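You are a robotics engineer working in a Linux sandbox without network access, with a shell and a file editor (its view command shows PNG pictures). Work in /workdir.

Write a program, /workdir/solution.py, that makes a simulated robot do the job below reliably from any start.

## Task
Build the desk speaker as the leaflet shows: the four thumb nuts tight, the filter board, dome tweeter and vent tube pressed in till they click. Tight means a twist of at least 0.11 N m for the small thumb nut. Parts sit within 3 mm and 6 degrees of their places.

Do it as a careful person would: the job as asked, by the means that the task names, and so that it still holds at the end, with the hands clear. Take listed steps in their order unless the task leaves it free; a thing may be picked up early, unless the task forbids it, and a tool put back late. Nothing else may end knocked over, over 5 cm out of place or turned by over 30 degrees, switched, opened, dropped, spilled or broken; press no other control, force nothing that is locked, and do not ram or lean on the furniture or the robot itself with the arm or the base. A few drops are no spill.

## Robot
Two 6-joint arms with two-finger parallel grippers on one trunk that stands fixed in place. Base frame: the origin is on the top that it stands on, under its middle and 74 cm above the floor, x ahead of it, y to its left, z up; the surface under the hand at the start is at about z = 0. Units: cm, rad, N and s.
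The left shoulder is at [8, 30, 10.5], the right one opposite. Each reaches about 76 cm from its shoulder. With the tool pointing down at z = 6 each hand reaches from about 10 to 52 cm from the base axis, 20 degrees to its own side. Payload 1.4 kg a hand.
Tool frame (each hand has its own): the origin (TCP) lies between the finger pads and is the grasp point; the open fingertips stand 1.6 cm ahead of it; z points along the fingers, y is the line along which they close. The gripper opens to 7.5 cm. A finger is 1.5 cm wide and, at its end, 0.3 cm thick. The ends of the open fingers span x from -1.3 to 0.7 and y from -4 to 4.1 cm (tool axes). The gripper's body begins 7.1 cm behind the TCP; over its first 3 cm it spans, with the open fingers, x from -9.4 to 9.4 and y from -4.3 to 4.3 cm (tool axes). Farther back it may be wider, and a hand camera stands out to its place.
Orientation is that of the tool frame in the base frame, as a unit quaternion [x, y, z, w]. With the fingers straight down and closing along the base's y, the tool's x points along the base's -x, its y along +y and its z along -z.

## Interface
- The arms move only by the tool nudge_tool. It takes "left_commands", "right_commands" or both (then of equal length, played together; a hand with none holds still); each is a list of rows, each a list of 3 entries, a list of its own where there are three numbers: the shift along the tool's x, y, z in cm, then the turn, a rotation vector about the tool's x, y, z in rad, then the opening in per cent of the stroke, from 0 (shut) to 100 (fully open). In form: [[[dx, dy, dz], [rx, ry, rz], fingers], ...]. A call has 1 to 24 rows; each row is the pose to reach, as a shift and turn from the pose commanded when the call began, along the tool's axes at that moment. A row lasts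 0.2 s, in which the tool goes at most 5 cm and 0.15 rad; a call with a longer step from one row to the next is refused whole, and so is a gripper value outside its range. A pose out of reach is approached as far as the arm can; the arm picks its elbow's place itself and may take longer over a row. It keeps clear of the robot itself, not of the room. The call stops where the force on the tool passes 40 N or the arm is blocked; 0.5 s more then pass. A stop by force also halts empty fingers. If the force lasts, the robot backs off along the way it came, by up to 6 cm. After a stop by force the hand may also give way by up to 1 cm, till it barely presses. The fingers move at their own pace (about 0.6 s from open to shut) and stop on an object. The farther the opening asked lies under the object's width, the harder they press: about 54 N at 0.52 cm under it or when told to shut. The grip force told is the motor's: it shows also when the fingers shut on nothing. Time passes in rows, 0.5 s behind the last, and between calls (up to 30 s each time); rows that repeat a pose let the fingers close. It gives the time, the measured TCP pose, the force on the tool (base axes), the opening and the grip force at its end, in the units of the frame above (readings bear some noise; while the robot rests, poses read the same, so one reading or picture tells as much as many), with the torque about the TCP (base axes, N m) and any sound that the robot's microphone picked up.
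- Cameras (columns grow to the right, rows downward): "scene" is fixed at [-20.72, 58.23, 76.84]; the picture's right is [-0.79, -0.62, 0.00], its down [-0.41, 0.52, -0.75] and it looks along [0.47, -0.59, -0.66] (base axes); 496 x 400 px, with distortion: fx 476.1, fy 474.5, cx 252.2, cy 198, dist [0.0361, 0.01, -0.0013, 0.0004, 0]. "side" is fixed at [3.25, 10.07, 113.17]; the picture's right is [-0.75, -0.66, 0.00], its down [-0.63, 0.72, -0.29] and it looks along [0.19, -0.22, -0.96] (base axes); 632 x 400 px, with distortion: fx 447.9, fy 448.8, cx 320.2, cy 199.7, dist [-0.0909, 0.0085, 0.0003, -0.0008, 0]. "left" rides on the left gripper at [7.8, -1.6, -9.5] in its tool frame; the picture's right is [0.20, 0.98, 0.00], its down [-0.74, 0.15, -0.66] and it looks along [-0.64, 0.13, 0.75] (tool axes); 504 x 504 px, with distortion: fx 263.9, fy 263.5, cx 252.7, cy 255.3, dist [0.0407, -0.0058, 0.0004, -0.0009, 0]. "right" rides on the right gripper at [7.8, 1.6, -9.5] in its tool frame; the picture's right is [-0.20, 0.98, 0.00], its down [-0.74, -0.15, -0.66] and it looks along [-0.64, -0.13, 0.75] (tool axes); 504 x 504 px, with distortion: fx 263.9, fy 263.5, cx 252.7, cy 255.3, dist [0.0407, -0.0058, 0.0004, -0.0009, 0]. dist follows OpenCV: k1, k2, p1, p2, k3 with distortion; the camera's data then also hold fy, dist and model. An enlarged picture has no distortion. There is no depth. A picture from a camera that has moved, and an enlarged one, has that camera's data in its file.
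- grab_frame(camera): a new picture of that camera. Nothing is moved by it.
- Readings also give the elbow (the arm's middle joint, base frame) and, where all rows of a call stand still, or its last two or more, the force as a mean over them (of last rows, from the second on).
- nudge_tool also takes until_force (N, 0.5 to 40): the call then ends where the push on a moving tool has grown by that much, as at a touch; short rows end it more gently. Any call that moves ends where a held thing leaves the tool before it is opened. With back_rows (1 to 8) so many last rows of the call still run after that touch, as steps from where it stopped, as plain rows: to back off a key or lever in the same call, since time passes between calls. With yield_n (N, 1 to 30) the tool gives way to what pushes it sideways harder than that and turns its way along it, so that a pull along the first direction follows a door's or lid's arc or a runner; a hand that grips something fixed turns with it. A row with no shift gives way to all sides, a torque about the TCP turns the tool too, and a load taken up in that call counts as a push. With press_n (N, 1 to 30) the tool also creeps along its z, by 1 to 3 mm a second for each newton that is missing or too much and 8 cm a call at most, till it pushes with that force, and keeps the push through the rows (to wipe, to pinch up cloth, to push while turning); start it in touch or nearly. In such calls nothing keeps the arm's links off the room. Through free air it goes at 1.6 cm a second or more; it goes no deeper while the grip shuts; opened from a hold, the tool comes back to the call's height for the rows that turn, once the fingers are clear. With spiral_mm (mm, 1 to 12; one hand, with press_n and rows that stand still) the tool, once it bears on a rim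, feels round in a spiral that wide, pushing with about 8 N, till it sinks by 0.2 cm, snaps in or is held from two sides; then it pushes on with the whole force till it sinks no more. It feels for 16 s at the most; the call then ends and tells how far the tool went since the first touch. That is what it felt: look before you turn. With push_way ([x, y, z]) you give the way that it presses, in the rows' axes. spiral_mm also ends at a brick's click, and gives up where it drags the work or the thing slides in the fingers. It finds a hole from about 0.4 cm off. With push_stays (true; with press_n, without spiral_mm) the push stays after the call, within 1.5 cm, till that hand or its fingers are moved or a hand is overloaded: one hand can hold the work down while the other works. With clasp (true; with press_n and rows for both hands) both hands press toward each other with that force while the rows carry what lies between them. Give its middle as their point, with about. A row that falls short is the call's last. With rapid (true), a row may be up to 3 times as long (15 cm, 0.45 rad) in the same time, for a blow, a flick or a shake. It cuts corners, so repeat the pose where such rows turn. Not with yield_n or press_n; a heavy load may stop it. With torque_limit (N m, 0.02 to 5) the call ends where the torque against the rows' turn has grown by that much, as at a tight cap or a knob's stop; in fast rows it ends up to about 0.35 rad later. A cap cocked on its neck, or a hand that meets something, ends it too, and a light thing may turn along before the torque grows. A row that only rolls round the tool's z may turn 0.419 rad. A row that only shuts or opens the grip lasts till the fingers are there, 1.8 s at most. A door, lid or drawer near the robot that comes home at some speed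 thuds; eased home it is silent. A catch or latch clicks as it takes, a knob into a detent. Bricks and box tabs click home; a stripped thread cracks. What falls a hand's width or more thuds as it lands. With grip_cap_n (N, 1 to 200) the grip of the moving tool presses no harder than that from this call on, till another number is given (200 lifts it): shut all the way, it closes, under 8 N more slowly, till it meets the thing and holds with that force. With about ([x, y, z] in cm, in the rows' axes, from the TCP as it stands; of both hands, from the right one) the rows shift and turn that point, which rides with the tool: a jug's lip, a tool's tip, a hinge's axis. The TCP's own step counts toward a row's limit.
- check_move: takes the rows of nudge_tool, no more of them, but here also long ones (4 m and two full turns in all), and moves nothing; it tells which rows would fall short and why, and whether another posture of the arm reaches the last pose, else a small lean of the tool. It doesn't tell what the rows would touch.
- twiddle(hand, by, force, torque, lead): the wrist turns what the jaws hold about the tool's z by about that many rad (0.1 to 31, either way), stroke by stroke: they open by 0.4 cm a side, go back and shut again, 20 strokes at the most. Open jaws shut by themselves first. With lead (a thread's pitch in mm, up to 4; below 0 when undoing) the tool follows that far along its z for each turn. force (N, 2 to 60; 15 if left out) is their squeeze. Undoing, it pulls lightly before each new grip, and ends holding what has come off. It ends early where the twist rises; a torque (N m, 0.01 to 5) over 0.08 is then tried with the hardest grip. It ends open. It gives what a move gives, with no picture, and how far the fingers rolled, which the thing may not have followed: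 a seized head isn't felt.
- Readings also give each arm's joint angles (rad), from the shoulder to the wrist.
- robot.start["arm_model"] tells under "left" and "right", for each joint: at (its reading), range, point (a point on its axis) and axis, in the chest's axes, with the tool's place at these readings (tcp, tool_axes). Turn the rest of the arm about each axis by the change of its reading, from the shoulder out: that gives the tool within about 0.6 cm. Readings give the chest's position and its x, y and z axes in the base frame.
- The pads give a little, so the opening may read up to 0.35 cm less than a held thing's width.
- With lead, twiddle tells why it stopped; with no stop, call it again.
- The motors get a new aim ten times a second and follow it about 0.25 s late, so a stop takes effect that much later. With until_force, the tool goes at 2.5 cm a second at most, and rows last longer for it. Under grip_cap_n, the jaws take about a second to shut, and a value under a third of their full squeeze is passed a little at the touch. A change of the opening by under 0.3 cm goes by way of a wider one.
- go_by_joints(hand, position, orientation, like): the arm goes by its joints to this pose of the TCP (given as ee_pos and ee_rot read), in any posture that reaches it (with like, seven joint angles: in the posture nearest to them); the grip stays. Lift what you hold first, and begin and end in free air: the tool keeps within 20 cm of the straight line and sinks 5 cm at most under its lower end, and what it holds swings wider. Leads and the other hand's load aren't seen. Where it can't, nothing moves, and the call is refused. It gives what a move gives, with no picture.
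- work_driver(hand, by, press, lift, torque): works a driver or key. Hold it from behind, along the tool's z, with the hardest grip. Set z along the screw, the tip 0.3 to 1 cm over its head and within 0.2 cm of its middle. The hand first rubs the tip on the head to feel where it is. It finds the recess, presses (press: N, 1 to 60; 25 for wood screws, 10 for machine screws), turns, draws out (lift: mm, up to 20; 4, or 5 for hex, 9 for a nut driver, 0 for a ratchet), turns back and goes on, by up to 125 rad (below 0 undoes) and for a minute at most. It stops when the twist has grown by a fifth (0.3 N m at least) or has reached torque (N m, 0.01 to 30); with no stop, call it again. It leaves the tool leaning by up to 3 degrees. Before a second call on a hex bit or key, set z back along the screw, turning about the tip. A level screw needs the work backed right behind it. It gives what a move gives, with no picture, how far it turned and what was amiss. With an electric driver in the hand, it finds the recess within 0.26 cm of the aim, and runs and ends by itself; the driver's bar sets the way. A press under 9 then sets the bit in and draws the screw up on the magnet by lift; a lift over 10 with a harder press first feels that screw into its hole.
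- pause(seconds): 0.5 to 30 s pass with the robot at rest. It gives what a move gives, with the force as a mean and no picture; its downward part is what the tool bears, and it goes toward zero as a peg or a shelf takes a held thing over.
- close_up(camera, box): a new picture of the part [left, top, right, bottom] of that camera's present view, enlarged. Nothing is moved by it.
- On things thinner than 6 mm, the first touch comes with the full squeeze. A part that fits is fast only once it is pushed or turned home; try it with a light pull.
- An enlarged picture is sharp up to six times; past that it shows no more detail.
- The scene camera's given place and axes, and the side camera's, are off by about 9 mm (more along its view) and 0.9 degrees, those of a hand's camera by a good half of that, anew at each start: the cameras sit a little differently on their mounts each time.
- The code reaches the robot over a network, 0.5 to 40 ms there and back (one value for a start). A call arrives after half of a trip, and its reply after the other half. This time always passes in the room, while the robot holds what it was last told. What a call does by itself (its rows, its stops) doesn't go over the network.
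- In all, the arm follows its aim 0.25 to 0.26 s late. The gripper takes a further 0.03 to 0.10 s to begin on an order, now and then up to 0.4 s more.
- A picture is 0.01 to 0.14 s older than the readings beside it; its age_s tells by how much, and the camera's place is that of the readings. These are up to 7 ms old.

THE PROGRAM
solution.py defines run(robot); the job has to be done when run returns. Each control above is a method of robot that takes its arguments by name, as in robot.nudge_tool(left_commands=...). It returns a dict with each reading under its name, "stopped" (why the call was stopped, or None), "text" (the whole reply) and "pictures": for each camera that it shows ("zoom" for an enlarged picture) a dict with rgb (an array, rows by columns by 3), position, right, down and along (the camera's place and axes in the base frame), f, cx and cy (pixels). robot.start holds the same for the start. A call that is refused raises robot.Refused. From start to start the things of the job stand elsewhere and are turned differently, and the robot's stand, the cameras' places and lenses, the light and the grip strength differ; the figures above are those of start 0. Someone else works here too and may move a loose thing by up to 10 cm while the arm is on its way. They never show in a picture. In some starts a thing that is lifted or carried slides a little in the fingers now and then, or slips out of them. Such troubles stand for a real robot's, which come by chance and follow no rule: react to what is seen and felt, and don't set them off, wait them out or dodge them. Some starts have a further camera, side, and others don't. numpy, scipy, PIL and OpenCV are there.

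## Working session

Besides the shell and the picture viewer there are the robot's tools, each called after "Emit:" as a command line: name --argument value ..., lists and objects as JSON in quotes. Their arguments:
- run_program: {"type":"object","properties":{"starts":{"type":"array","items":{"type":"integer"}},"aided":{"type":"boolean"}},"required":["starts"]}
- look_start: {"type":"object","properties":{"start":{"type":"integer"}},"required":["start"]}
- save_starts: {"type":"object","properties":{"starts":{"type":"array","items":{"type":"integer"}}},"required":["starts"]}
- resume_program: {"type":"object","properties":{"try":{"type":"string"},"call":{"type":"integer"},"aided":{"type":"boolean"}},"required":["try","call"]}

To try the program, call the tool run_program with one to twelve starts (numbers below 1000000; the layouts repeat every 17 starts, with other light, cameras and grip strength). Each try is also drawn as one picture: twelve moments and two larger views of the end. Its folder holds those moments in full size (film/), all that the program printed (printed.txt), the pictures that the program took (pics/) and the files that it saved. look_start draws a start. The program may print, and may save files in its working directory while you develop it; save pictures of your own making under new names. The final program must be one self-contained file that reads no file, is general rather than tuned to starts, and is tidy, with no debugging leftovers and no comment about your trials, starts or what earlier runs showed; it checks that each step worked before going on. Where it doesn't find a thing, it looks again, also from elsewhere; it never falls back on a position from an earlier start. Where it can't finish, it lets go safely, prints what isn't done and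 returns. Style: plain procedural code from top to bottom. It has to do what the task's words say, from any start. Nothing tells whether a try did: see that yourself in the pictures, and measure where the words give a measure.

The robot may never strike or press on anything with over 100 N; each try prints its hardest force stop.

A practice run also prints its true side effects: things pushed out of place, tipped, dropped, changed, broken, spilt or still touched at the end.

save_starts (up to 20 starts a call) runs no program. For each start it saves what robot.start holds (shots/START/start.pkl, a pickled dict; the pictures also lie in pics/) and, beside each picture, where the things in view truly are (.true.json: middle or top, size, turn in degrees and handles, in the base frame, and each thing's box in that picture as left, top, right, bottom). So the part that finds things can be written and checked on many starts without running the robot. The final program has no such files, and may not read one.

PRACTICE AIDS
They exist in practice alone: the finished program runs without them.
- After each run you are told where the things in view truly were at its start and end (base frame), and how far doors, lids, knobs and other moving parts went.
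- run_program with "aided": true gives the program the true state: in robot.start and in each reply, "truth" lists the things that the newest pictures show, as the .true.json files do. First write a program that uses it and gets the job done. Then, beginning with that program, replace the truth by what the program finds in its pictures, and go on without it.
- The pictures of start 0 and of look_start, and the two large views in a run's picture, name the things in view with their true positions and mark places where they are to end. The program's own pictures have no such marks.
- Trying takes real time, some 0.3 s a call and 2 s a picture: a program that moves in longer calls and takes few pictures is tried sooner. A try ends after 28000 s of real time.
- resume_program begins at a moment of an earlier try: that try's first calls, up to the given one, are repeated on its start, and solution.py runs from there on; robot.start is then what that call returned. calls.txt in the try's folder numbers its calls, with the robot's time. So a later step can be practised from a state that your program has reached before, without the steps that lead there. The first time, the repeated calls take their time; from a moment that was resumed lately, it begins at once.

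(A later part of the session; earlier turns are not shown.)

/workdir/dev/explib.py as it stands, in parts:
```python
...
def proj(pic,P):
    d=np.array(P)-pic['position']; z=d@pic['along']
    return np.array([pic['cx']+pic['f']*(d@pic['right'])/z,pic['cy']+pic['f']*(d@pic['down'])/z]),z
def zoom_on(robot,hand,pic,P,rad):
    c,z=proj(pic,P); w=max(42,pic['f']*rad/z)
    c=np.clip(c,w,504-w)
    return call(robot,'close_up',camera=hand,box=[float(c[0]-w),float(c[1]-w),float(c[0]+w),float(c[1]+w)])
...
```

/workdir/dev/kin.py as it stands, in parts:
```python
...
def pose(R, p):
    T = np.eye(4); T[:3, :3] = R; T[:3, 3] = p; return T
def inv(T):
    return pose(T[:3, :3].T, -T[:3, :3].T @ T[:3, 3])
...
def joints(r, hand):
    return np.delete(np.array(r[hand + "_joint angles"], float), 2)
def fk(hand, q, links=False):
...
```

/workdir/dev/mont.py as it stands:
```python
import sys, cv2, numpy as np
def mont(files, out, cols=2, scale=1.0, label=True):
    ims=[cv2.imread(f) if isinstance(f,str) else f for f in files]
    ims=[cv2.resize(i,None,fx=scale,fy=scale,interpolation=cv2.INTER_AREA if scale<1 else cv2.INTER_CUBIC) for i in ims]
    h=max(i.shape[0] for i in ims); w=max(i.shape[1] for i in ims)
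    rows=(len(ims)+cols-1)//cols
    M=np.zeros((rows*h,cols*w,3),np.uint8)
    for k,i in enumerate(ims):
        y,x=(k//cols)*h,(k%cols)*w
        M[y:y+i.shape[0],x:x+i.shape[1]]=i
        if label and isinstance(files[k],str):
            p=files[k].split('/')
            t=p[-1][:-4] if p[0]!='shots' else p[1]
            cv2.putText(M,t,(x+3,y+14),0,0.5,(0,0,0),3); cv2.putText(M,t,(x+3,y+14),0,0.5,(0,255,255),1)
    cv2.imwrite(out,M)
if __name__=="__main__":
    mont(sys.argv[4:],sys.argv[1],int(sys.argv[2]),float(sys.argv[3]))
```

Emit:
run_program --starts '[3,20,37]' --aided true

```text
start 3: the program crashed; ended at 21 s after 35 calls; force stops 0; side effects: none; picture: runs/004_start3/film.png
truly, at the start (base frame, cm): desk speaker cabinet middle [16.0, -3.7, 3.6], turned 78.0 degrees; damping ring middle [44.5, -46.1, 1.1], turned -172.0 degrees; window brace middle [30.0, -20.5, 3.6], turned -90.0 degrees; walnut dowel middle [44.0, -12.2, 1.5], turned 20.0 degrees; walnut dowel middle [37.3, -12.9, 1.5], turned -56.0 degrees; walnut dowel middle [29.9, 10.7, 1.5], turned 64.0 degrees; walnut dowel middle [41.2, -14.1, 1.5], turned 101.0 degrees; front baffle middle [43.0, 28.7, 2.5], turned -90.0 degrees; bass driver middle [17.2, 18.8, 3.5], turned -108.0 degrees; filter board middle [45.7, -27.9, 1.3], turned -76.0 degrees; small thumb nut middle [44.1, -40.5, 0.7], turned 162.0 degrees; small thumb nut middle [31.1, -37.1, 0.7], turned 29.0 degrees; small thumb nut middle [25.1, -43.8, 0.7], turned 62.0 degrees; small thumb nut middle [31.2, -7.8, 0.7], turned -4.0 degrees; dome tweeter middle [24.0, 34.3, 1.4], turned 14.0 degrees; bass vent tube middle [45.9, -3.6, 2.3], turned 136.0 degrees
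truly, at the end (base frame, cm): desk speaker cabinet middle [16.0, -3.7, 3.6], turned 78.0 degrees; damping ring middle [44.5, -46.1, 1.1], turned -172.0 degrees; window brace middle [30.0, -20.5, 3.6], turned -90.0 degrees; walnut dowel middle [44.0, -12.2, 1.5], turned 20.0 degrees; walnut dowel middle [37.3, -12.9, 1.5], turned -56.0 degrees; walnut dowel middle [29.9, 10.7, 1.5], turned 64.0 degrees; walnut dowel middle [41.2, -14.1, 1.5], turned 101.0 degrees; front baffle middle [43.0, 28.7, 2.5], turned -90.0 degrees; bass driver middle [17.2, 18.8, 3.5], turned -108.0 degrees; filter board middle [45.7, -27.9, 1.3], turned -76.0 degrees; small thumb nut middle [44.1, -40.5, 0.7], turned 162.0 degrees; small thumb nut middle [31.1, -37.1, 0.7], turned 29.0 degrees; small thumb nut middle [25.1, -43.8, 0.7], turned 62.0 degrees; small thumb nut middle [31.2, -7.8, 0.7], turned -4.0 degrees; dome tweeter middle [24.0, 34.3, 1.4], turned 14.0 degrees; bass vent tube middle [45.9, -3.6, 2.3], turned 136.0 degrees
] err [ 0.1  -0.17  0.05] [-0.44 -0.22  0.25] F [0.1, -0.2, 0.8] [-0.01, -0.03, 0.02] gap 5.59 0.1 None []
10 mv right t=9.1 at [ 22.09 -42.09  14.07] err [ 0.09 -0.09  0.07] [-0.4  -0.11 -0.07] F [1.2, -0.5, 0.5] [-0.05, -0.03, 0.01] gap 3.79 0.1 None []
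13 mv right t=10.7 at [ 22.1  -42.09  14.05] err [ 0.1  -0.09  0.05] [-0.36  0.   -0.07] F [-0.1, -0.2, 0.1] [-0.01, -0.02, -0.01] gap 1.92 0.1 None []
16 mv right t=12.3 at [ 22.09 -42.11  14.05] err [ 0.09 -0.11  0.05] [-0.07 -0.22  0.04] F [1.2, 0.0, 0.8] [-0.02, 0.02, 0.01] gap 0.82 0.1 None []
19 mv right t=13.9 at [ 22.1  -42.09  14.05] err [ 0.1  -0.09  0.05] [-0.14 -0.07  0.04] F [1.5, -0.4, 0.5] [0.0, 0.01, -0.03] gap 0.0 44.2 None []
22 mv right t=15.6 at [ 22.12 -42.05  14.05] err [ 0.12 -0.05  0.05] [-0.14 -0.07  0.14] F [1.6, -0.7, 0.6] [0.03, 0.01, 0.01] gap 7.46 0.1 None []
23 gj right t=17.1 at [44.97 -8.16 21.99] err [-0.03 -0.16 -0.01] [ 0.12  0.32 -0.52] F [-4.7, -3.9, -4.1] [0.03, 0.0, 0.03] gap 7.46 0.0 None []
30 gj right t=18.3 at [ 35.24 -29.81  22.11] err [0.24 0.19 0.11] [-0.42 -0.43  0.85] F [-1.9, -1.2, -0.7] [-0.02, -0.08, 0.04] gap 7.46 0.0 None []
31 gj left t=19.3 at [24.2  34.   14.13] err [0.2  0.   0.13] [ 0.14 -0.22 -0.24] F [3.3, 0.0, 1.3] [0.03, -0.03, 0.02] gap 7.47 0.0 None []
32 gj left t=20.6 at [26.03 34.01  9.07] err [0.03 0.01 0.07] [-0.29  0.04 -0.01] F [1.0, 0.9, 0.6] [-0.03, 0.0, -0.02] gap 7.47 0.1 None []
Traceback (most recent call last):
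  File "solution.py", line 130, in run
    tgj(robot,h,tp(h,[26,34,9],90,0,20)); snap(robot,h,([24,34,1.4],4),([17,19,4],8))
                                          ~~~~^^^^^^^^^^^^^^^^^^^^^^^^^^^^^^^^^^^^^^^
  File "solution.py", line 105, in snap
    for P,rad in Ps: zoom_on(robot,h,pic,P,rad)
                     ~~~~~~~^^^^^^^^^^^^^^^^^^^
  File "solution.py", line 92, in zoom_on
    return call(robot,'close_up',camera=hand,box=[float(c[0]-w),float(c[1]-w),float(c[0]+w),float(c[1]+w)])
  File "solution.py", line 65, in call
    r=getattr(robot,name)(**k)
Refused: -280.39648433436275 is not a number from 0 to 504

start 20: the program crashed; ended at 20 s after 35 calls; force stops 0; side effects: none; picture: runs/004_start20/film.png
truly, at the start (base frame, cm): desk speaker cabinet middle [16.0, -3.7, 3.6], turned 78.0 degrees; damping ring middle [44.5, -46.1, 1.1], turned -172.0 degrees; window brace middle [30.0, -20.5, 3.6], turned -90.0 degrees; walnut dowel middle [44.0, -12.2, 1.5], turned 20.0 degrees; walnut dowel middle [37.3, -12.9, 1.5], turned -56.0 degrees; walnut dowel middle [29.9, 10.7, 1.5], turned 64.0 degrees; walnut dowel middle [41.2, -14.1, 1.5], turned 101.0 degrees; front baffle middle [43.0, 28.7, 2.5], turned -90.0 degrees; bass driver middle [17.2, 18.8, 3.5], turned -108.0 degrees; filter board middle [45.7, -27.9, 1.3], turned -76.0 degrees; small thumb nut middle [44.1, -40.5, 0.7], turned 162.0 degrees; small thumb nut middle [31.1, -37.1, 0.7], turned 29.0 degrees; small thumb nut middle [25.1, -43.8, 0.7], turned 62.0 degrees; small thumb nut middle [31.2, -7.8, 0.7], turned -4.0 degrees; dome tweeter middle [24.0, 34.3, 1.4], turned 14.0 degrees; bass vent tube middle [45.9, -3.6, 2.3], turned 136.0 degrees
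truly, at the end (base frame, cm): desk speaker cabinet middle [16.0, -3.7, 3.6], turned 78.0 degrees; damping ring middle [44.5, -46.1, 1.1], turned -172.0 degrees; window brace middle [30.0, -20.5, 3.6], turned -90.0 degrees; walnut dowel middle [44.0, -12.2, 1.5], turned 20.0 degrees; walnut dowel middle [37.3, -12.9, 1.5], turned -56.0 degrees; walnut dowel middle [29.9, 10.7, 1.5], turned 64.0 degrees; walnut dowel middle [41.2, -14.1, 1.5], turned 101.0 degrees; front baffle middle [43.0, 28.7, 2.5], turned -90.0 degrees; bass driver middle [17.2, 18.8, 3.5], turned -108.0 degrees; filter board middle [45.7, -27.9, 1.3], turned -76.0 degrees; small thumb nut middle [44.1, -40.5, 0.7], turned 162.0 degrees; small thumb nut middle [31.1, -37.1, 0.7], turned 29.0 degrees; small thumb nut middle [25.1, -43.8, 0.7], turned 62.0 degrees; small thumb nut middle [31.2, -7.8, 0.7], turned -4.0 degrees; dome tweeter middle [24.0, 34.3, 1.4], turned 14.0 degrees; bass vent tube middle [45.9, -3.6, 2.3], turned 136.0 degrees
.03  13.98] err [ 0.05 -0.03 -0.02] [-0.33  0.11  0.04] F [0.1, 0.5, -0.3] [-0.01, 0.0, 0.02] gap 5.62 0.1 None []
10 mv right t=9.1 at [ 22.04 -42.07  13.98] err [ 0.04 -0.07 -0.02] [-0.07 -0.22  0.04] F [1.5, -0.4, 0.1] [0.0, 0.02, -0.02] gap 3.8 0.1 None []
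13 mv right t=10.6 at [ 22.05 -42.05  13.98] err [ 0.05 -0.05 -0.02] [-0.07 -0.22  0.14] F [0.3, 0.3, 0.5] [0.0, -0.01, -0.02] gap 1.87 0.1 None []
16 mv right t=12.2 at [ 22.05 -42.04  13.98] err [ 0.05 -0.04 -0.02] [-0.07 -0.22  0.14] F [0.7, 0.1, 0.2] [0.0, -0.03, -0.01] gap 0.79 0.0 None []
19 mv right t=13.5 at [ 22.05 -42.04  13.98] err [ 0.05 -0.04 -0.02] [-0.07 -0.22  0.14] F [0.9, 0.0, -0.1] [0.01, 0.01, -0.02] gap 0.0 44.4 None []
22 mv right t=15.4 at [ 22.06 -42.01  13.98] err [ 0.06 -0.01 -0.02] [-0.18 -0.18 -0.07] F [1.4, -1.2, 0.6] [-0.01, -0.04, 0.0] gap 7.51 0.1 None []
23 gj right t=16.9 at [44.93 -8.18 22.06] err [-0.07 -0.18  0.06] [ 0.21 -0.03 -0.52] F [2.5, 1.8, 2.4] [0.04, 0.07, 0.01] gap 7.51 0.0 None []
30 gj right t=18.0 at [ 35.26 -29.91  22.11] err [0.26 0.09 0.11] [-0.17 -0.07  0.78] F [3.6, 0.0, 2.9] [0.04, 0.04, 0.02] gap 7.51 0.1 None []
31 gj left t=18.9 at [24.3  33.99 14.06] err [ 0.3  -0.01  0.06] [ 0.04 -0.34 -0.24] F [2.5, -0.3, 1.0] [0.0, -0.05, 0.0] gap 7.53 0.0 None []
32 gj left t=20.2 at [26.06 34.    9.09] err [0.06 0.   0.09] [-0.27  0.03  0.08] F [-0.1, 0.6, -0.1] [-0.05, 0.03, -0.03] gap 7.53 0.0 None []
Traceback (most recent call last):
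  File "solution.py", line 130, in run
    tgj(robot,h,tp(h,[26,34,9],90,0,20)); snap(robot,h,([24,34,1.4],4),([17,19,4],8))
                                          ~~~~^^^^^^^^^^^^^^^^^^^^^^^^^^^^^^^^^^^^^^^
  File "solution.py", line 105, in snap
    for P,rad in Ps: zoom_on(robot,h,pic,P,rad)
                     ~~~~~~~^^^^^^^^^^^^^^^^^^^
  File "solution.py", line 92, in zoom_on
    return call(robot,'close_up',camera=hand,box=[float(c[0]-w),float(c[1]-w),float(c[0]+w),float(c[1]+w)])
  File "solution.py", line 65, in call
    r=getattr(robot,name)(**k)
Refused: -276.3803393094604 is not a number from 0 to 504

start 37: the program crashed; ended at 20 s after 35 calls; force stops 0; side effects: none; picture: runs/004_start37/film.png
truly, at the start (base frame, cm): desk speaker cabinet middle [16.0, -3.7, 3.6], turned 78.0 degrees; damping ring middle [44.5, -46.1, 1.1], turned -172.0 degrees; window brace middle [30.0, -20.5, 3.6], turned -90.0 degrees; walnut dowel middle [44.0, -12.2, 1.5], turned 20.0 degrees; walnut dowel middle [37.3, -12.9, 1.5], turned -56.0 degrees; walnut dowel middle [29.9, 10.7, 1.5], turned 64.0 degrees; walnut dowel middle [41.2, -14.1, 1.5], turned 101.0 degrees; front baffle middle [43.0, 28.7, 2.5], turned -90.0 degrees; bass driver middle [17.2, 18.8, 3.5], turned -108.0 degrees; filter board middle [45.7, -27.9, 1.3], turned -76.0 degrees; small thumb nut middle [44.1, -40.5, 0.7], turned 162.0 degrees; small thumb nut middle [31.1, -37.1, 0.7], turned 29.0 degrees; small thumb nut middle [25.1, -43.8, 0.7], turned 62.0 degrees; small thumb nut middle [31.2, -7.8, 0.7], turned -4.0 degrees; dome tweeter middle [24.0, 34.3, 1.4], turned 14.0 degrees; bass vent tube middle [45.9, -3.6, 2.3], turned 136.0 degrees
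truly, at the end (base frame, cm): desk speaker cabinet middle [16.0, -3.7, 3.6], turned 78.0 degrees; damping ring middle [44.5, -46.1, 1.1], turned -172.0 degrees; window brace middle [30.0, -20.5, 3.6], turned -90.0 degrees; walnut dowel middle [44.0, -12.2, 1.5], turned 20.0 degrees; walnut dowel middle [37.3, -12.9, 1.5], turned -56.0 degrees; walnut dowel middle [29.9, 10.7, 1.5], turned 64.0 degrees; walnut dowel middle [41.2, -14.1, 1.5], turned 101.0 degrees; front baffle middle [43.0, 28.7, 2.5], turned -90.0 degrees; bass driver middle [17.2, 18.8, 3.5], turned -108.0 degrees; filter board middle [45.7, -27.9, 1.3], turned -76.0 degrees; small thumb nut middle [44.1, -40.5, 0.7], turned 162.0 degrees; small thumb nut middle [31.1, -37.1, 0.7], turned 29.0 degrees; small thumb nut middle [25.1, -43.8, 0.7], turned 62.0 degrees; small thumb nut middle [31.2, -7.8, 0.7], turned -4.0 degrees; dome tweeter middle [24.0, 34.3, 1.4], turned 14.0 degrees; bass vent tube middle [45.9, -3.6, 2.3], turned 136.0 degrees
5] err [ 0.06 -0.24  0.05] [-0.65  0.22  0.25] F [0.5, -1.2, 0.1] [-0.06, 0.02, 0.03] gap 5.59 0.0 None []
10 mv right t=9.0 at [ 22.04 -42.17  14.02] err [ 0.04 -0.17  0.02] [-0.54  0.18 -0.07] F [0.2, -0.6, 0.1] [-0.03, 0.02, 0.03] gap 3.79 0.1 None []
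13 mv right t=10.5 at [ 22.03 -42.19  14.02] err [ 0.03 -0.19  0.02] [-0.54  0.18 -0.07] F [0.9, 0.1, 1.0] [-0.02, 0.04, 0.0] gap 1.93 0.0 None []
16 mv right t=12.0 at [ 22.05 -42.16  14.02] err [ 0.05 -0.16  0.02] [-0.54  0.18  0.04] F [0.9, -1.2, -0.5] [-0.06, 0.02, 0.02] gap 0.8 0.0 None []
19 mv right t=13.5 at [ 22.03 -42.19  14.02] err [ 0.03 -0.19  0.02] [-0.54  0.18 -0.07] F [1.1, -0.7, 0.1] [-0.03, 0.02, -0.01] gap 0.0 44.4 None []
22 mv right t=15.3 at [ 22.04 -42.16  14.01] err [ 0.04 -0.16  0.01] [-0.54  0.18 -0.07] F [1.0, -0.5, 1.2] [0.01, 0.06, 0.02] gap 7.51 0.2 None []
23 gj right t=16.7 at [44.93 -8.17 22.1 ] err [-0.07 -0.17  0.1 ] [ 0.29 -0.16 -0.61] F [-2.3, -0.8, 0.2] [0.01, 0.03, 0.0] gap 7.51 0.1 None []
30 gj right t=17.8 at [ 35.22 -29.96  21.97] err [ 0.22  0.04 -0.03] [-0.34 -0.18  0.98] F [1.7, 0.2, 2.7] [-0.03, -0.04, 0.03] gap 7.51 0.1 None []
31 gj left t=18.8 at [24.25 33.97 14.08] err [ 0.25 -0.03  0.08] [ 0.13 -0.1  -0.13] F [3.8, 0.1, 2.0] [0.0, -0.05, 0.0] gap 7.48 0.0 None []
32 gj left t=20.1 at [26.08 33.97  9.06] err [ 0.08 -0.03  0.06] [-0.35 -0.03 -0.1 ] F [-2.5, 0.3, 0.1] [0.0, -0.03, -0.01] gap 7.48 0.0 None []
Traceback (most recent call last):
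  File "solution.py", line 130, in run
    tgj(robot,h,tp(h,[26,34,9],90,0,20)); snap(robot,h,([24,34,1.4],4),([17,19,4],8))
                                          ~~~~^^^^^^^^^^^^^^^^^^^^^^^^^^^^^^^^^^^^^^^
  File "solution.py", line 105, in snap
    for P,rad in Ps: zoom_on(robot,h,pic,P,rad)
                     ~~~~~~~^^^^^^^^^^^^^^^^^^^
  File "solution.py", line 92, in zoom_on
    return call(robot,'close_up',camera=hand,box=[float(c[0]-w),float(c[1]-w),float(c[0]+w),float(c[1]+w)])
  File "solution.py", line 65, in call
    r=getattr(robot,name)(**k)
Refused: -283.7216609838049 is not a number from 0 to 504
```

```bash
cd /workdir; python3 - <<'E'
s=open('dev/explib.py').read()
s=s.replace("c,z=proj(pic,P); w=max(42,pic['f']*rad/z)\n","c,z=proj(pic,P); w=min(250,max(42,pic['f']*rad/max(z,1)))\n")
s=s.replace("LOG=[]\n","LOG=[]\nimport builtins\n_F=[]\ndef print(*a):\n    if not _F: _F.append(open('log.txt','w'))\n    builtins.print(*a,file=_F[0],flush=True)\n")
open('dev/explib.py','w').write(s)
E
cat dev/kin.py dev/explib.py dev/e2.py > solution.py
```

```text
(no output)
```

Emit:
run_program --starts '[3,20,37]' --aided true

```text
start 3: the program ran to its end; ended at 114 s after 185 calls; force stops 0; side effects: none; picture: runs/005_start3/film.png
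truly, at the start (base frame, cm): desk speaker cabinet middle [16.0, -3.7, 3.6], turned 78.0 degrees; damping ring middle [44.5, -46.1, 1.1], turned -172.0 degrees; window brace middle [30.0, -20.5, 3.6], turned -90.0 degrees; walnut dowel middle [44.0, -12.2, 1.5], turned 20.0 degrees; walnut dowel middle [37.3, -12.9, 1.5], turned -56.0 degrees; walnut dowel middle [29.9, 10.7, 1.5], turned 64.0 degrees; walnut dowel middle [41.2, -14.1, 1.5], turned 101.0 degrees; front baffle middle [43.0, 28.7, 2.5], turned -90.0 degrees; bass driver middle [17.2, 18.8, 3.5], turned -108.0 degrees; filter board middle [45.7, -27.9, 1.3], turned -76.0 degrees; small thumb nut middle [44.1, -40.5, 0.7], turned 162.0 degrees; small thumb nut middle [31.1, -37.1, 0.7], turned 29.0 degrees; small thumb nut middle [25.1, -43.8, 0.7], turned 62.0 degrees; small thumb nut middle [31.2, -7.8, 0.7], turned -4.0 degrees; dome tweeter middle [24.0, 34.3, 1.4], turned 14.0 degrees; bass vent tube middle [45.9, -3.6, 2.3], turned 136.0 degrees
truly, at the end (base frame, cm): desk speaker cabinet middle [16.0, -3.7, 3.6], turned 78.0 degrees; damping ring middle [44.5, -46.1, 1.1], turned -172.0 degrees; window brace middle [30.0, -20.5, 3.6], turned -90.0 degrees; walnut dowel middle [44.0, -12.2, 1.5], turned 20.0 degrees; walnut dowel middle [37.3, -12.9, 1.5], turned -56.0 degrees; walnut dowel middle [29.9, 10.7, 1.5], turned 64.0 degrees; walnut dowel middle [41.2, -14.1, 1.5], turned 101.0 degrees; front baffle middle [43.0, 28.7, 2.5], turned -90.0 degrees; bass driver middle [17.2, 18.8, 3.5], turned -108.0 degrees; filter board middle [45.7, -27.9, 1.3], turned -76.0 degrees; small thumb nut middle [44.1, -40.5, 0.7], turned 162.0 degrees; small thumb nut middle [31.1, -37.1, 0.7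], turned 29.0 degrees; small thumb nut middle [25.1, -43.8, 0.7], turned 62.0 degrees; small thumb nut middle [31.2, -7.8, 0.7], turned -4.0 degrees; dome tweeter middle [24.0, 34.3, 1.4], turned 14.0 degrees; bass vent tube middle [45.9, -3.6, 2.3], turned 136.0 degrees

start 20: the program ran to its end; ended at 111 s after 185 calls; force stops 0; side effects: none; picture: runs/005_start20/film.png
truly, at the start (base frame, cm): desk speaker cabinet middle [16.0, -3.7, 3.6], turned 78.0 degrees; damping ring middle [44.5, -46.1, 1.1], turned -172.0 degrees; window brace middle [30.0, -20.5, 3.6], turned -90.0 degrees; walnut dowel middle [44.0, -12.2, 1.5], turned 20.0 degrees; walnut dowel middle [37.3, -12.9, 1.5], turned -56.0 degrees; walnut dowel middle [29.9, 10.7, 1.5], turned 64.0 degrees; walnut dowel middle [41.2, -14.1, 1.5], turned 101.0 degrees; front baffle middle [43.0, 28.7, 2.5], turned -90.0 degrees; bass driver middle [17.2, 18.8, 3.5], turned -108.0 degrees; filter board middle [45.7, -27.9, 1.3], turned -76.0 degrees; small thumb nut middle [44.1, -40.5, 0.7], turned 162.0 degrees; small thumb nut middle [31.1, -37.1, 0.7], turned 29.0 degrees; small thumb nut middle [25.1, -43.8, 0.7], turned 62.0 degrees; small thumb nut middle [31.2, -7.8, 0.7], turned -4.0 degrees; dome tweeter middle [24.0, 34.3, 1.4], turned 14.0 degrees; bass vent tube middle [45.9, -3.6, 2.3], turned 136.0 degrees
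truly, at the end (base frame, cm): desk speaker cabinet middle [16.0, -3.7, 3.6], turned 78.0 degrees; damping ring middle [44.5, -46.1, 1.1], turned -172.0 degrees; window brace middle [30.0, -20.5, 3.6], turned -90.0 degrees; walnut dowel middle [44.0, -12.2, 1.5], turned 20.0 degrees; walnut dowel middle [37.3, -12.9, 1.5], turned -56.0 degrees; walnut dowel middle [29.9, 10.7, 1.5], turned 64.0 degrees; walnut dowel middle [41.2, -14.1, 1.5], turned 101.0 degrees; front baffle middle [43.0, 28.7, 2.5], turned -90.0 degrees; bass driver middle [17.2, 18.8, 3.5], turned -108.0 degrees; filter board middle [45.7, -27.9, 1.3], turned -76.0 degrees; small thumb nut middle [44.1, -40.5, 0.7], turned 162.0 degrees; small thumb nut middle [31.1, -37.1, 0.7], turned 29.0 degrees; small thumb nut middle [25.1, -43.8, 0.7], turned 62.0 degrees; small thumb nut middle [31.2, -7.8, 0.7], turned -4.0 degrees; dome tweeter middle [24.0, 34.3, 1.4], turned 14.0 degrees; bass vent tube middle [45.9, -3.6, 2.3], turned 136.0 degrees

start 37: the program ran to its end; ended at 111 s after 185 calls; force stops 0; side effects: none; picture: runs/005_start37/film.png
truly, at the start (base frame, cm): desk speaker cabinet middle [16.0, -3.7, 3.6], turned 78.0 degrees; damping ring middle [44.5, -46.1, 1.1], turned -172.0 degrees; window brace middle [30.0, -20.5, 3.6], turned -90.0 degrees; walnut dowel middle [44.0, -12.2, 1.5], turned 20.0 degrees; walnut dowel middle [37.3, -12.9, 1.5], turned -56.0 degrees; walnut dowel middle [29.9, 10.7, 1.5], turned 64.0 degrees; walnut dowel middle [41.2, -14.1, 1.5], turned 101.0 degrees; front baffle middle [43.0, 28.7, 2.5], turned -90.0 degrees; bass driver middle [17.2, 18.8, 3.5], turned -108.0 degrees; filter board middle [45.7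, -27.9, 1.3], turned -76.0 degrees; small thumb nut middle [44.1, -40.5, 0.7], turned 162.0 degrees; small thumb nut middle [31.1, -37.1, 0.7], turned 29.0 degrees; small thumb nut middle [25.1, -43.8, 0.7], turned 62.0 degrees; small thumb nut middle [31.2, -7.8, 0.7], turned -4.0 degrees; dome tweeter middle [24.0, 34.3, 1.4], turned 14.0 degrees; bass vent tube middle [45.9, -3.6, 2.3], turned 136.0 degrees
truly, at the end (base frame, cm): desk speaker cabinet middle [16.0, -3.7, 3.6], turned 78.0 degrees; damping ring middle [44.5, -46.1, 1.1], turned -172.0 degrees; window brace middle [30.0, -20.5, 3.6], turned -90.0 degrees; walnut dowel middle [44.0, -12.2, 1.5], turned 20.0 degrees; walnut dowel middle [37.3, -12.9, 1.5], turned -56.0 degrees; walnut dowel middle [29.9, 10.7, 1.5], turned 64.0 degrees; walnut dowel middle [41.2, -14.1, 1.5], turned 101.0 degrees; front baffle middle [43.0, 28.7, 2.5], turned -90.0 degrees; bass driver middle [17.2, 18.8, 3.5], turned -108.0 degrees; filter board middle [45.7, -27.9, 1.3], turned -76.0 degrees; small thumb nut middle [44.1, -40.5, 0.7], turned 162.0 degrees; small thumb nut middle [31.1, -37.1, 0.7], turned 29.0 degrees; small thumb nut middle [25.1, -43.8, 0.7], turned 62.0 degrees; small thumb nut middle [31.2, -7.8, 0.7], turned -4.0 degrees; dome tweeter middle [24.0, 34.3, 1.4], turned 14.0 degrees; bass vent tube middle [45.9, -3.6, 2.3], turned 136.0 degrees
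```

```bash
cd /workdir; ls runs/005_start3 ; ls runs/005_start3/pics/*.png | xargs -n1 basename | tr '\n' ' '; grep -c refused runs/005*/log.txt; grep -v "None \[\]" runs/005_start3/log.txt | head
```

```text
calls.txt
film
film.png
log.pkl
log.txt
pics
printed.txt
solution.py
000_left.png 000_right.png 000_scene.png 000_side.png 006_right.png 007_zoom.png 009_right.png 010_zoom.png 012_right.png 013_zoom.png 015_right.png 016_zoom.png 019_right.png 020_zoom.png 022_right.png 023_zoom.png 026_right.png 027_zoom.png 028_zoom.png 029_zoom.png 030_zoom.png 031_zoom.png 036_left.png 037_zoom.png 038_zoom.png 041_left.png 042_zoom.png 045_left.png 046_zoom.png 050_right.png 051_zoom.png 052_zoom.png 053_zoom.png 054_zoom.png 055_zoom.png 061_left.png 062_zoom.png 063_zoom.png 064_zoom.png 065_zoom.png 066_zoom.png 071_right.png 073_right.png 075_right.png 077_right.png 079_right.png 082_right.png 084_right.png 086_right.png 088_right.png 090_right.png 093_right.png 095_right.png 097_right.png 099_right.png 102_right.png 104_right.png 106_right.png 108_right.png 110_right.png 113_right.png 115_right.png 117_right.png 119_right.png 122_right.png 124_right.png 126_right.png 128_right.png 130_right.png 133_right.png 135_right.png 138_left.png 141_left.png 143_left.png 145_left.png 147_left.png 149_left.png 152_left.png 154_left.png 156_left.png 158_left.png 160_left.png 163_left.png 165_left.png 167_left.png 169_left.png 172_left.png 174_left.png 176_left.png 178_left.png 180_left.png 183_left.png 185_left.png 187_left.png 189_left.png 191_left.png 194_left.png 196_left.png 198_left.png 200_left.png 202_left.png runs/005_start20/log.txt:0
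runs/005_start3/log.txt:0
runs/005_start37/log.txt:0
```

```bash
cd /workdir; P=runs/005_start3/pics; python3 dev/mont.py dev/v/a.png 4 0.9 $P/027*g $P/028*g $P/029*g $P/031*g $P/037*g $P/042*g $P/051*g $P/052*g $P/054*g $P/062*g $P/063*g $P/064*g;  python3 dev/mont.py dev/v/b.png 3 1 $P/006*g $P/012*g $P/022*g $P/066*g $P/046*g $P/023*g
```

```text
(no output)
```

View /workdir/dev/v/a.png

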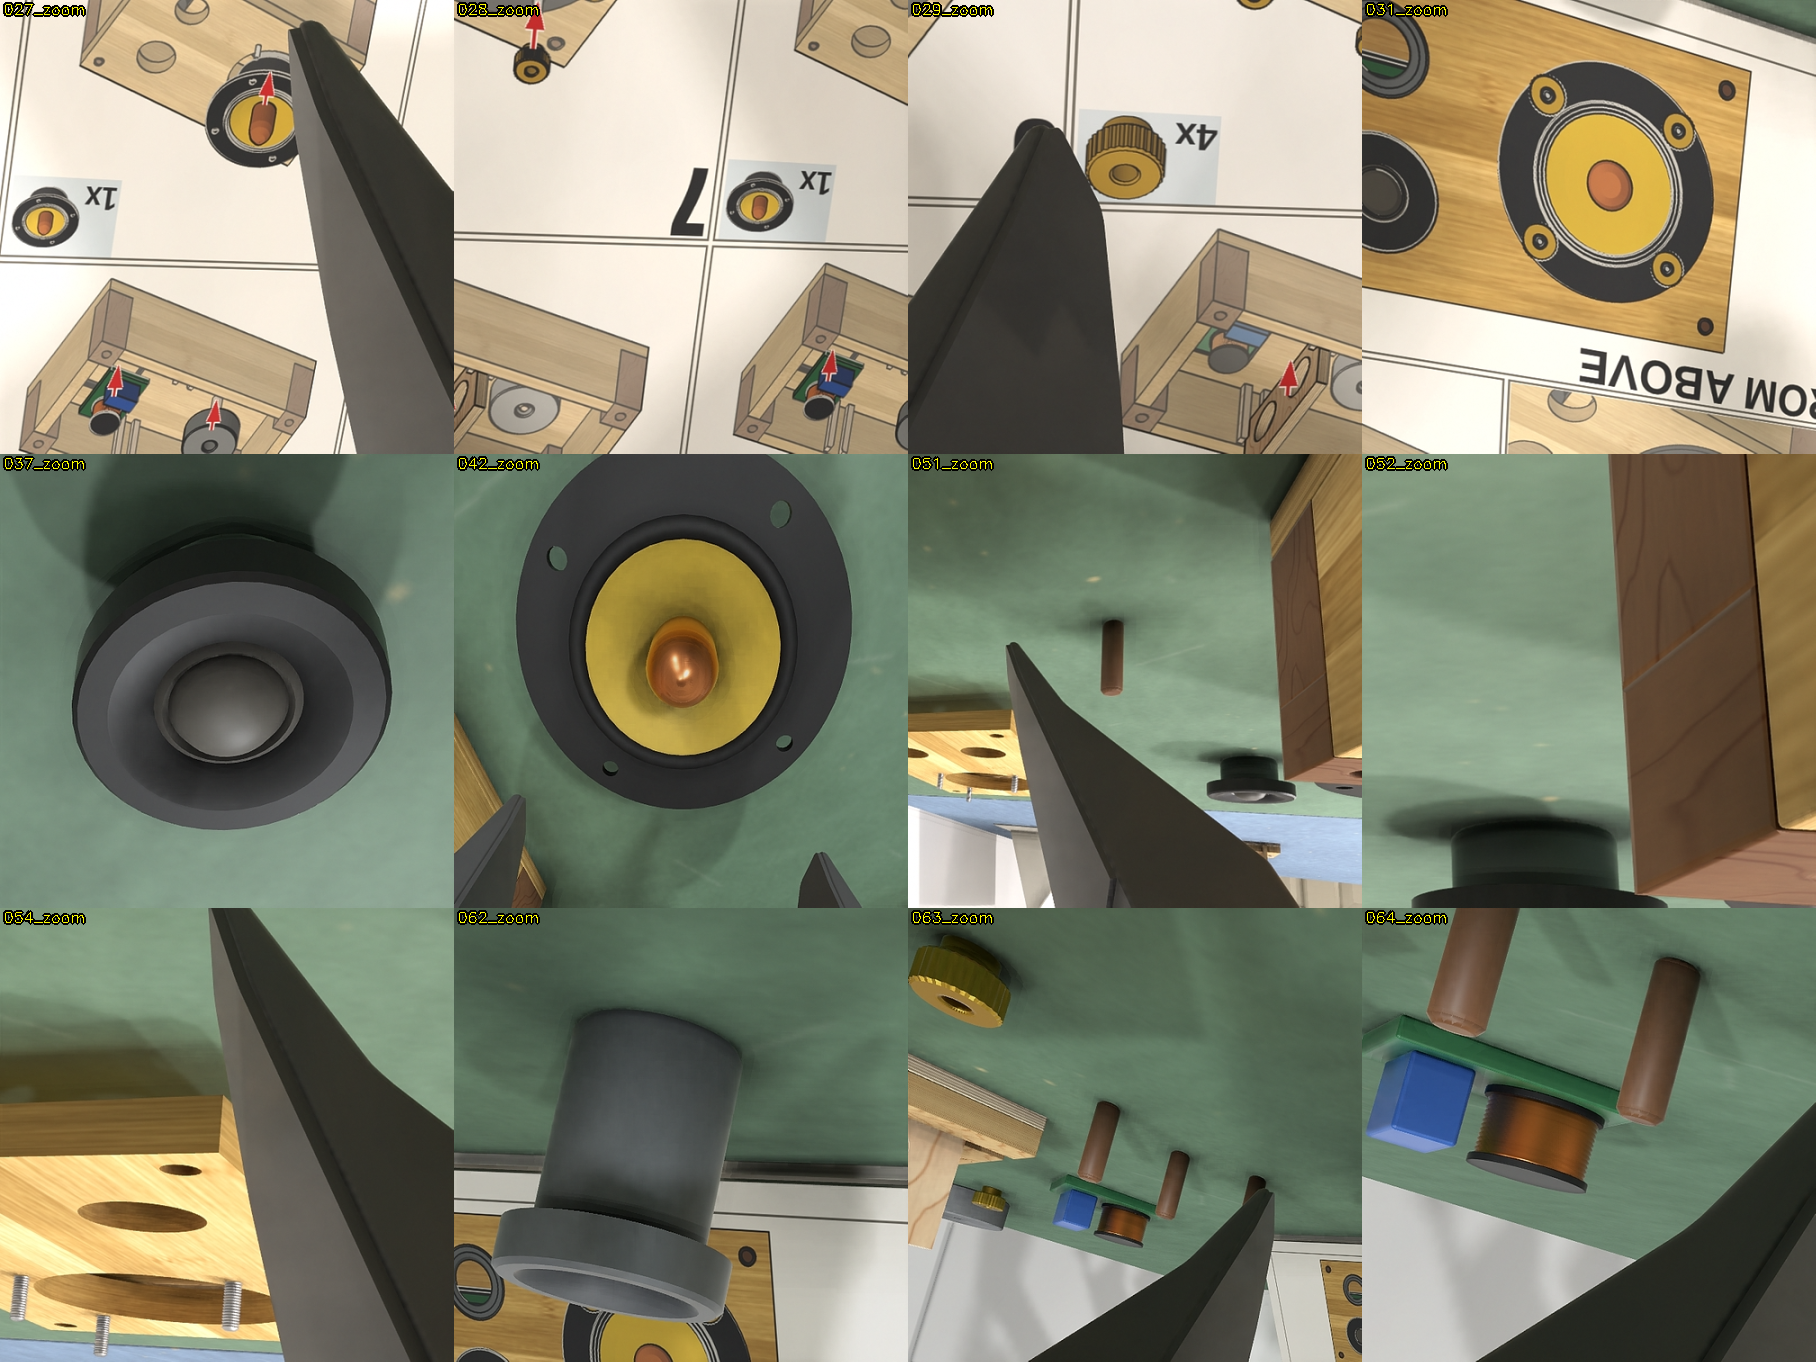

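View /workdir/dev/v/b.png

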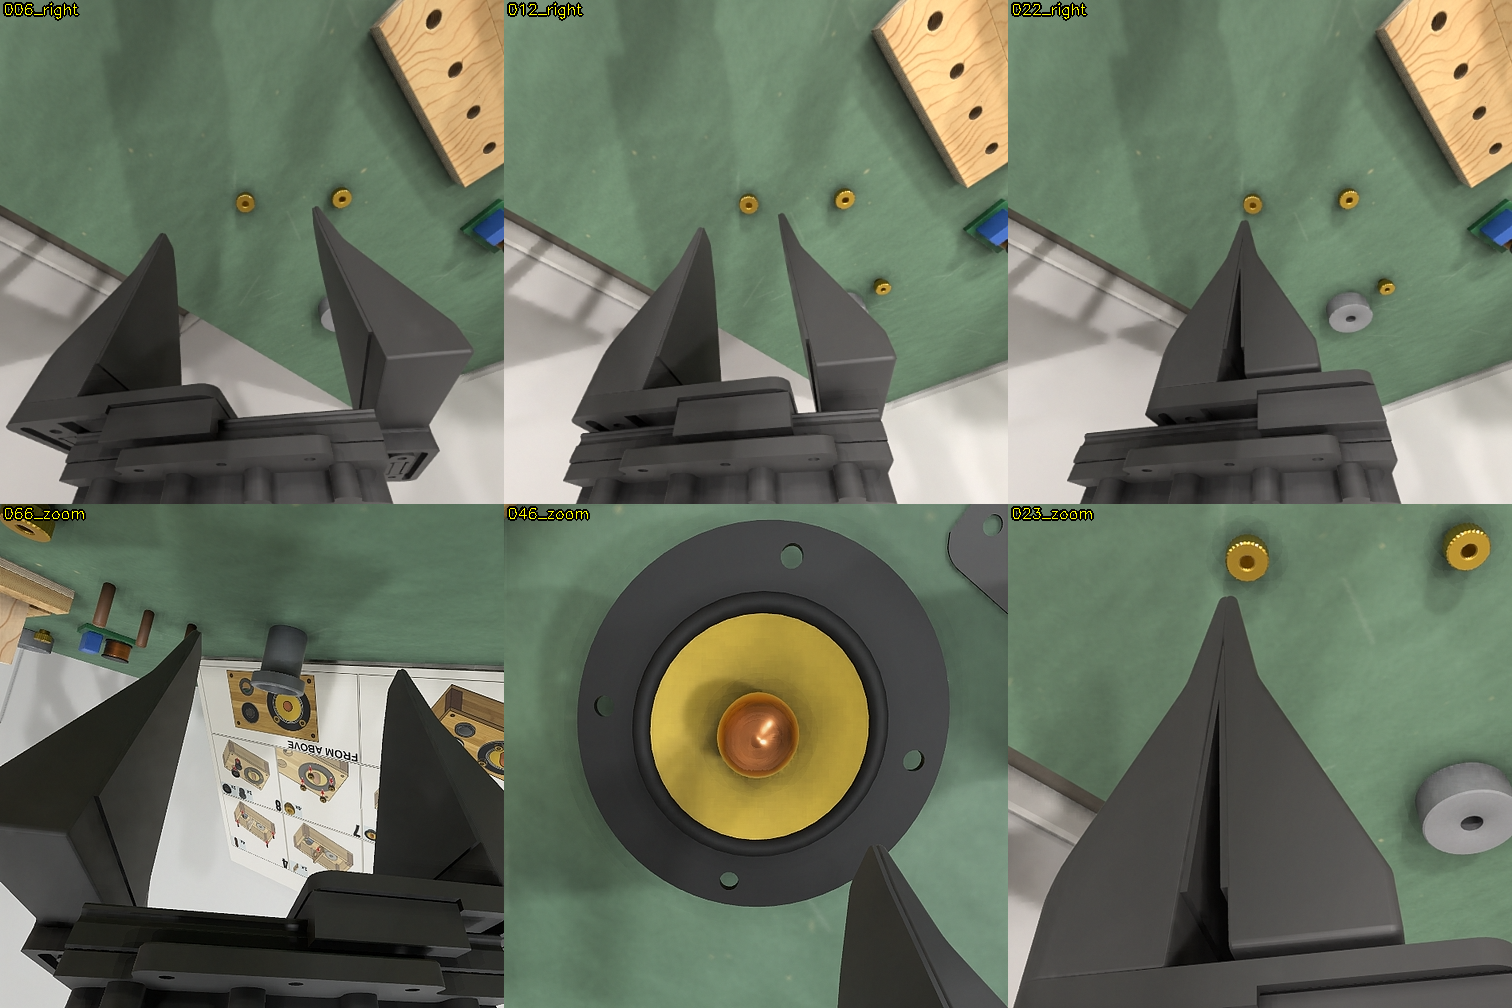

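```bash
cd /workdir
cat > dev/data.py <<'E'
import pickle,glob,json,cv2,numpy as np
def load_run(d):
    LOG=pickle.load(open(d+'/log.pkl','rb'))
    files=sorted(f for f in glob.glob(d+'/pics/*.png') if not f.split('/')[-1].startswith('000'))
    out={};k=0
    for e in LOG:
        for c,p in e['pictures'].items():
            p=dict(p); p['file']=files[k]; k+=1
            p['hand']=e['args']['camera']; p['last']=e['last']; p['truth']=e.get('truth')
            out[int(p['file'].split('/')[-1][:3])]=p
    return out
def rgb(p):
    return cv2.imread(p['file'])[:,:,::-1].copy()
E
cat > /tmp/t.py <<'E'
import sys; sys.path.insert(0,'dev')
from kin import *; from data import *
np.set_printoptions(precision=4,suppress=True,linewidth=200)
D=load_run('runs/005_start3')
for h in ('left','right'):
    Cs=[]
    for k,p in D.items():
        if p['hand']==h:
            C=pose(np.array([p['right'],p['down'],p['along']]).T,p['position'])
            Cs.append(inv(fk(h,joints(p['last'],h)))@C)
    print(h,np.mean(Cs,0),np.std(Cs,0))
print({k:(D[k]['f'],D[k]['cx'],D[k]['cy']) for k in (6,7,10,27)})
for i in range(17):
    s=pickle.load(open(f'shots/{i}/start.pkl','rb'))
    o=[]
    for c,p in s['pictures'].items():
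        I=np.log(p['rgb'].astype(float)+8); a=I[...,0]-I[...,1]; b=I[...,2]-I[...,1]
        m=(a<-.08)&(b<-.05)
        o.append(f"{c[:2]} {np.median(I[...,1][m]):.2f} {np.median(a[m]):.2f} {np.median(b[m]):.2f}")
    print(i,' | '.join(o))
E
python3 /tmp/t.py; python3 -c "
import cv2
a=cv2.imread('runs/005_start3/pics/006_right.png')[170:270,220:370];b=cv2.imread('runs/005_start20/pics/006_right.png')[170:270,220:370];c=cv2.imread('runs/005_start37/pics/006_right.png')[170:270,220:370]
import numpy as np
cv2.imwrite('dev/v/a.png',cv2.resize(np.hstack([a,b,c]),None,fx=3.5,fy=3.5,interpolation=0))"
```

```text
left [[ 0.2022 -0.7387 -0.643   7.8013]
 [ 0.9793  0.1525  0.1327 -1.6248]
 [ 0.0001 -0.6566  0.7543 -9.4815]
 [ 0.      0.      0.      1.    ]] [[0.0013 0.0006 0.0008 0.0447]
 [0.0003 0.001  0.0012 0.0164]
 [0.0008 0.0007 0.0006 0.0203]
 [0.     0.     0.     0.    ]]
right [[-0.2026 -0.7384 -0.6432  7.7619]
 [ 0.9792 -0.1529 -0.133   1.6237]
 [-0.0001 -0.6568  0.7541 -9.4618]
 [ 0.      0.      0.      1.    ]] [[0.0017 0.0009 0.0009 0.0612]
 [0.0003 0.0013 0.0013 0.0739]
 [0.0008 0.001  0.0008 0.0347]
 [0.     0.     0.     0.    ]]
{6: (263.9, 252.7, 255.3), 7: (608.9, 257.6, 173.4), 10: (608.9, 257.6, 173.4), 27: (1582.2, -33.5, 317.1)}
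0 sc 4.74 -0.21 -0.20 | ri 4.88 -0.22 -0.17 | le 4.91 -0.21 -0.19 | si 4.76 -0.21 -0.18
1 sc 4.84 -0.21 -0.20 | ri 4.96 -0.21 -0.20 | le 5.02 -0.17 -0.22 | si 4.91 -0.22 -0.22
2 sc 4.84 -0.21 -0.20 | ri 5.06 -0.22 -0.16 | le 5.02 -0.18 -0.15 | si 4.90 -0.17 -0.21
3 sc 4.84 -0.22 -0.17 | ri 4.91 -0.19 -0.20 | le 4.71 -0.21 -0.18 | si 4.75 -0.20 -0.16
4 sc 4.81 -0.19 -0.20 | ri 5.02 -0.15 -0.21 | le 4.87 -0.19 -0.21 | si 4.85 -0.20 -0.16
5 sc 4.33 -0.22 -0.16 | ri 4.66 -0.26 -0.16 | le 4.88 -0.20 -0.19 | si 4.88 -0.23 -0.17
6 sc 4.79 -0.23 -0.16 | ri 4.79 -0.22 -0.18 | le 4.80 -0.17 -0.21 | si 4.80 -0.23 -0.19
7 sc 4.77 -0.22 -0.17 | ri 4.99 -0.23 -0.16 | le 5.09 -0.23 -0.16 | si 4.80 -0.23 -0.18
8 sc 4.86 -0.21 -0.16 | ri 5.04 -0.18 -0.17 | le 4.80 -0.16 -0.22 | si 4.93 -0.20 -0.19
9 sc 4.82 -0.19 -0.20 | ri 4.43 -0.23 -0.18 | le 5.09 -0.18 -0.19 | si 4.88 -0.18 -0.24
10 sc 4.88 -0.18 -0.18 | ri 4.99 -0.24 -0.17 | le 4.96 -0.22 -0.19 | si 4.80 -0.22 -0.20
11 sc 4.94 -0.18 -0.18 | ri 5.18 -0.24 -0.15 | le 4.82 -0.19 -0.18 | si 4.88 -0.23 -0.16
12 sc 4.87 -0.20 -0.16 | ri 5.14 -0.22 -0.16 | le 4.93 -0.23 -0.17 | si 4.90 -0.21 -0.18
13 sc 4.80 -0.20 -0.19 | ri 4.54 -0.14 -0.21 | le 5.09 -0.19 -0.15 | si 4.76 -0.17 -0.17
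14 sc 4.88 -0.20 -0.16 | ri 5.04 -0.21 -0.16 | le 4.83 -0.18 -0.19 | si 4.88 -0.26 -0.16
15 sc 4.77 -0.18 -0.18 | ri 5.04 -0.22 -0.17 | le 4.74 -0.19 -0.20 | si 5.02 -0.23 -0.20
16 sc 4.84 -0.16 -0.17 | ri 5.02 -0.20 -0.19 | le 4.76 -0.16 -0.23 | si 4.94 -0.21 -0.22
```

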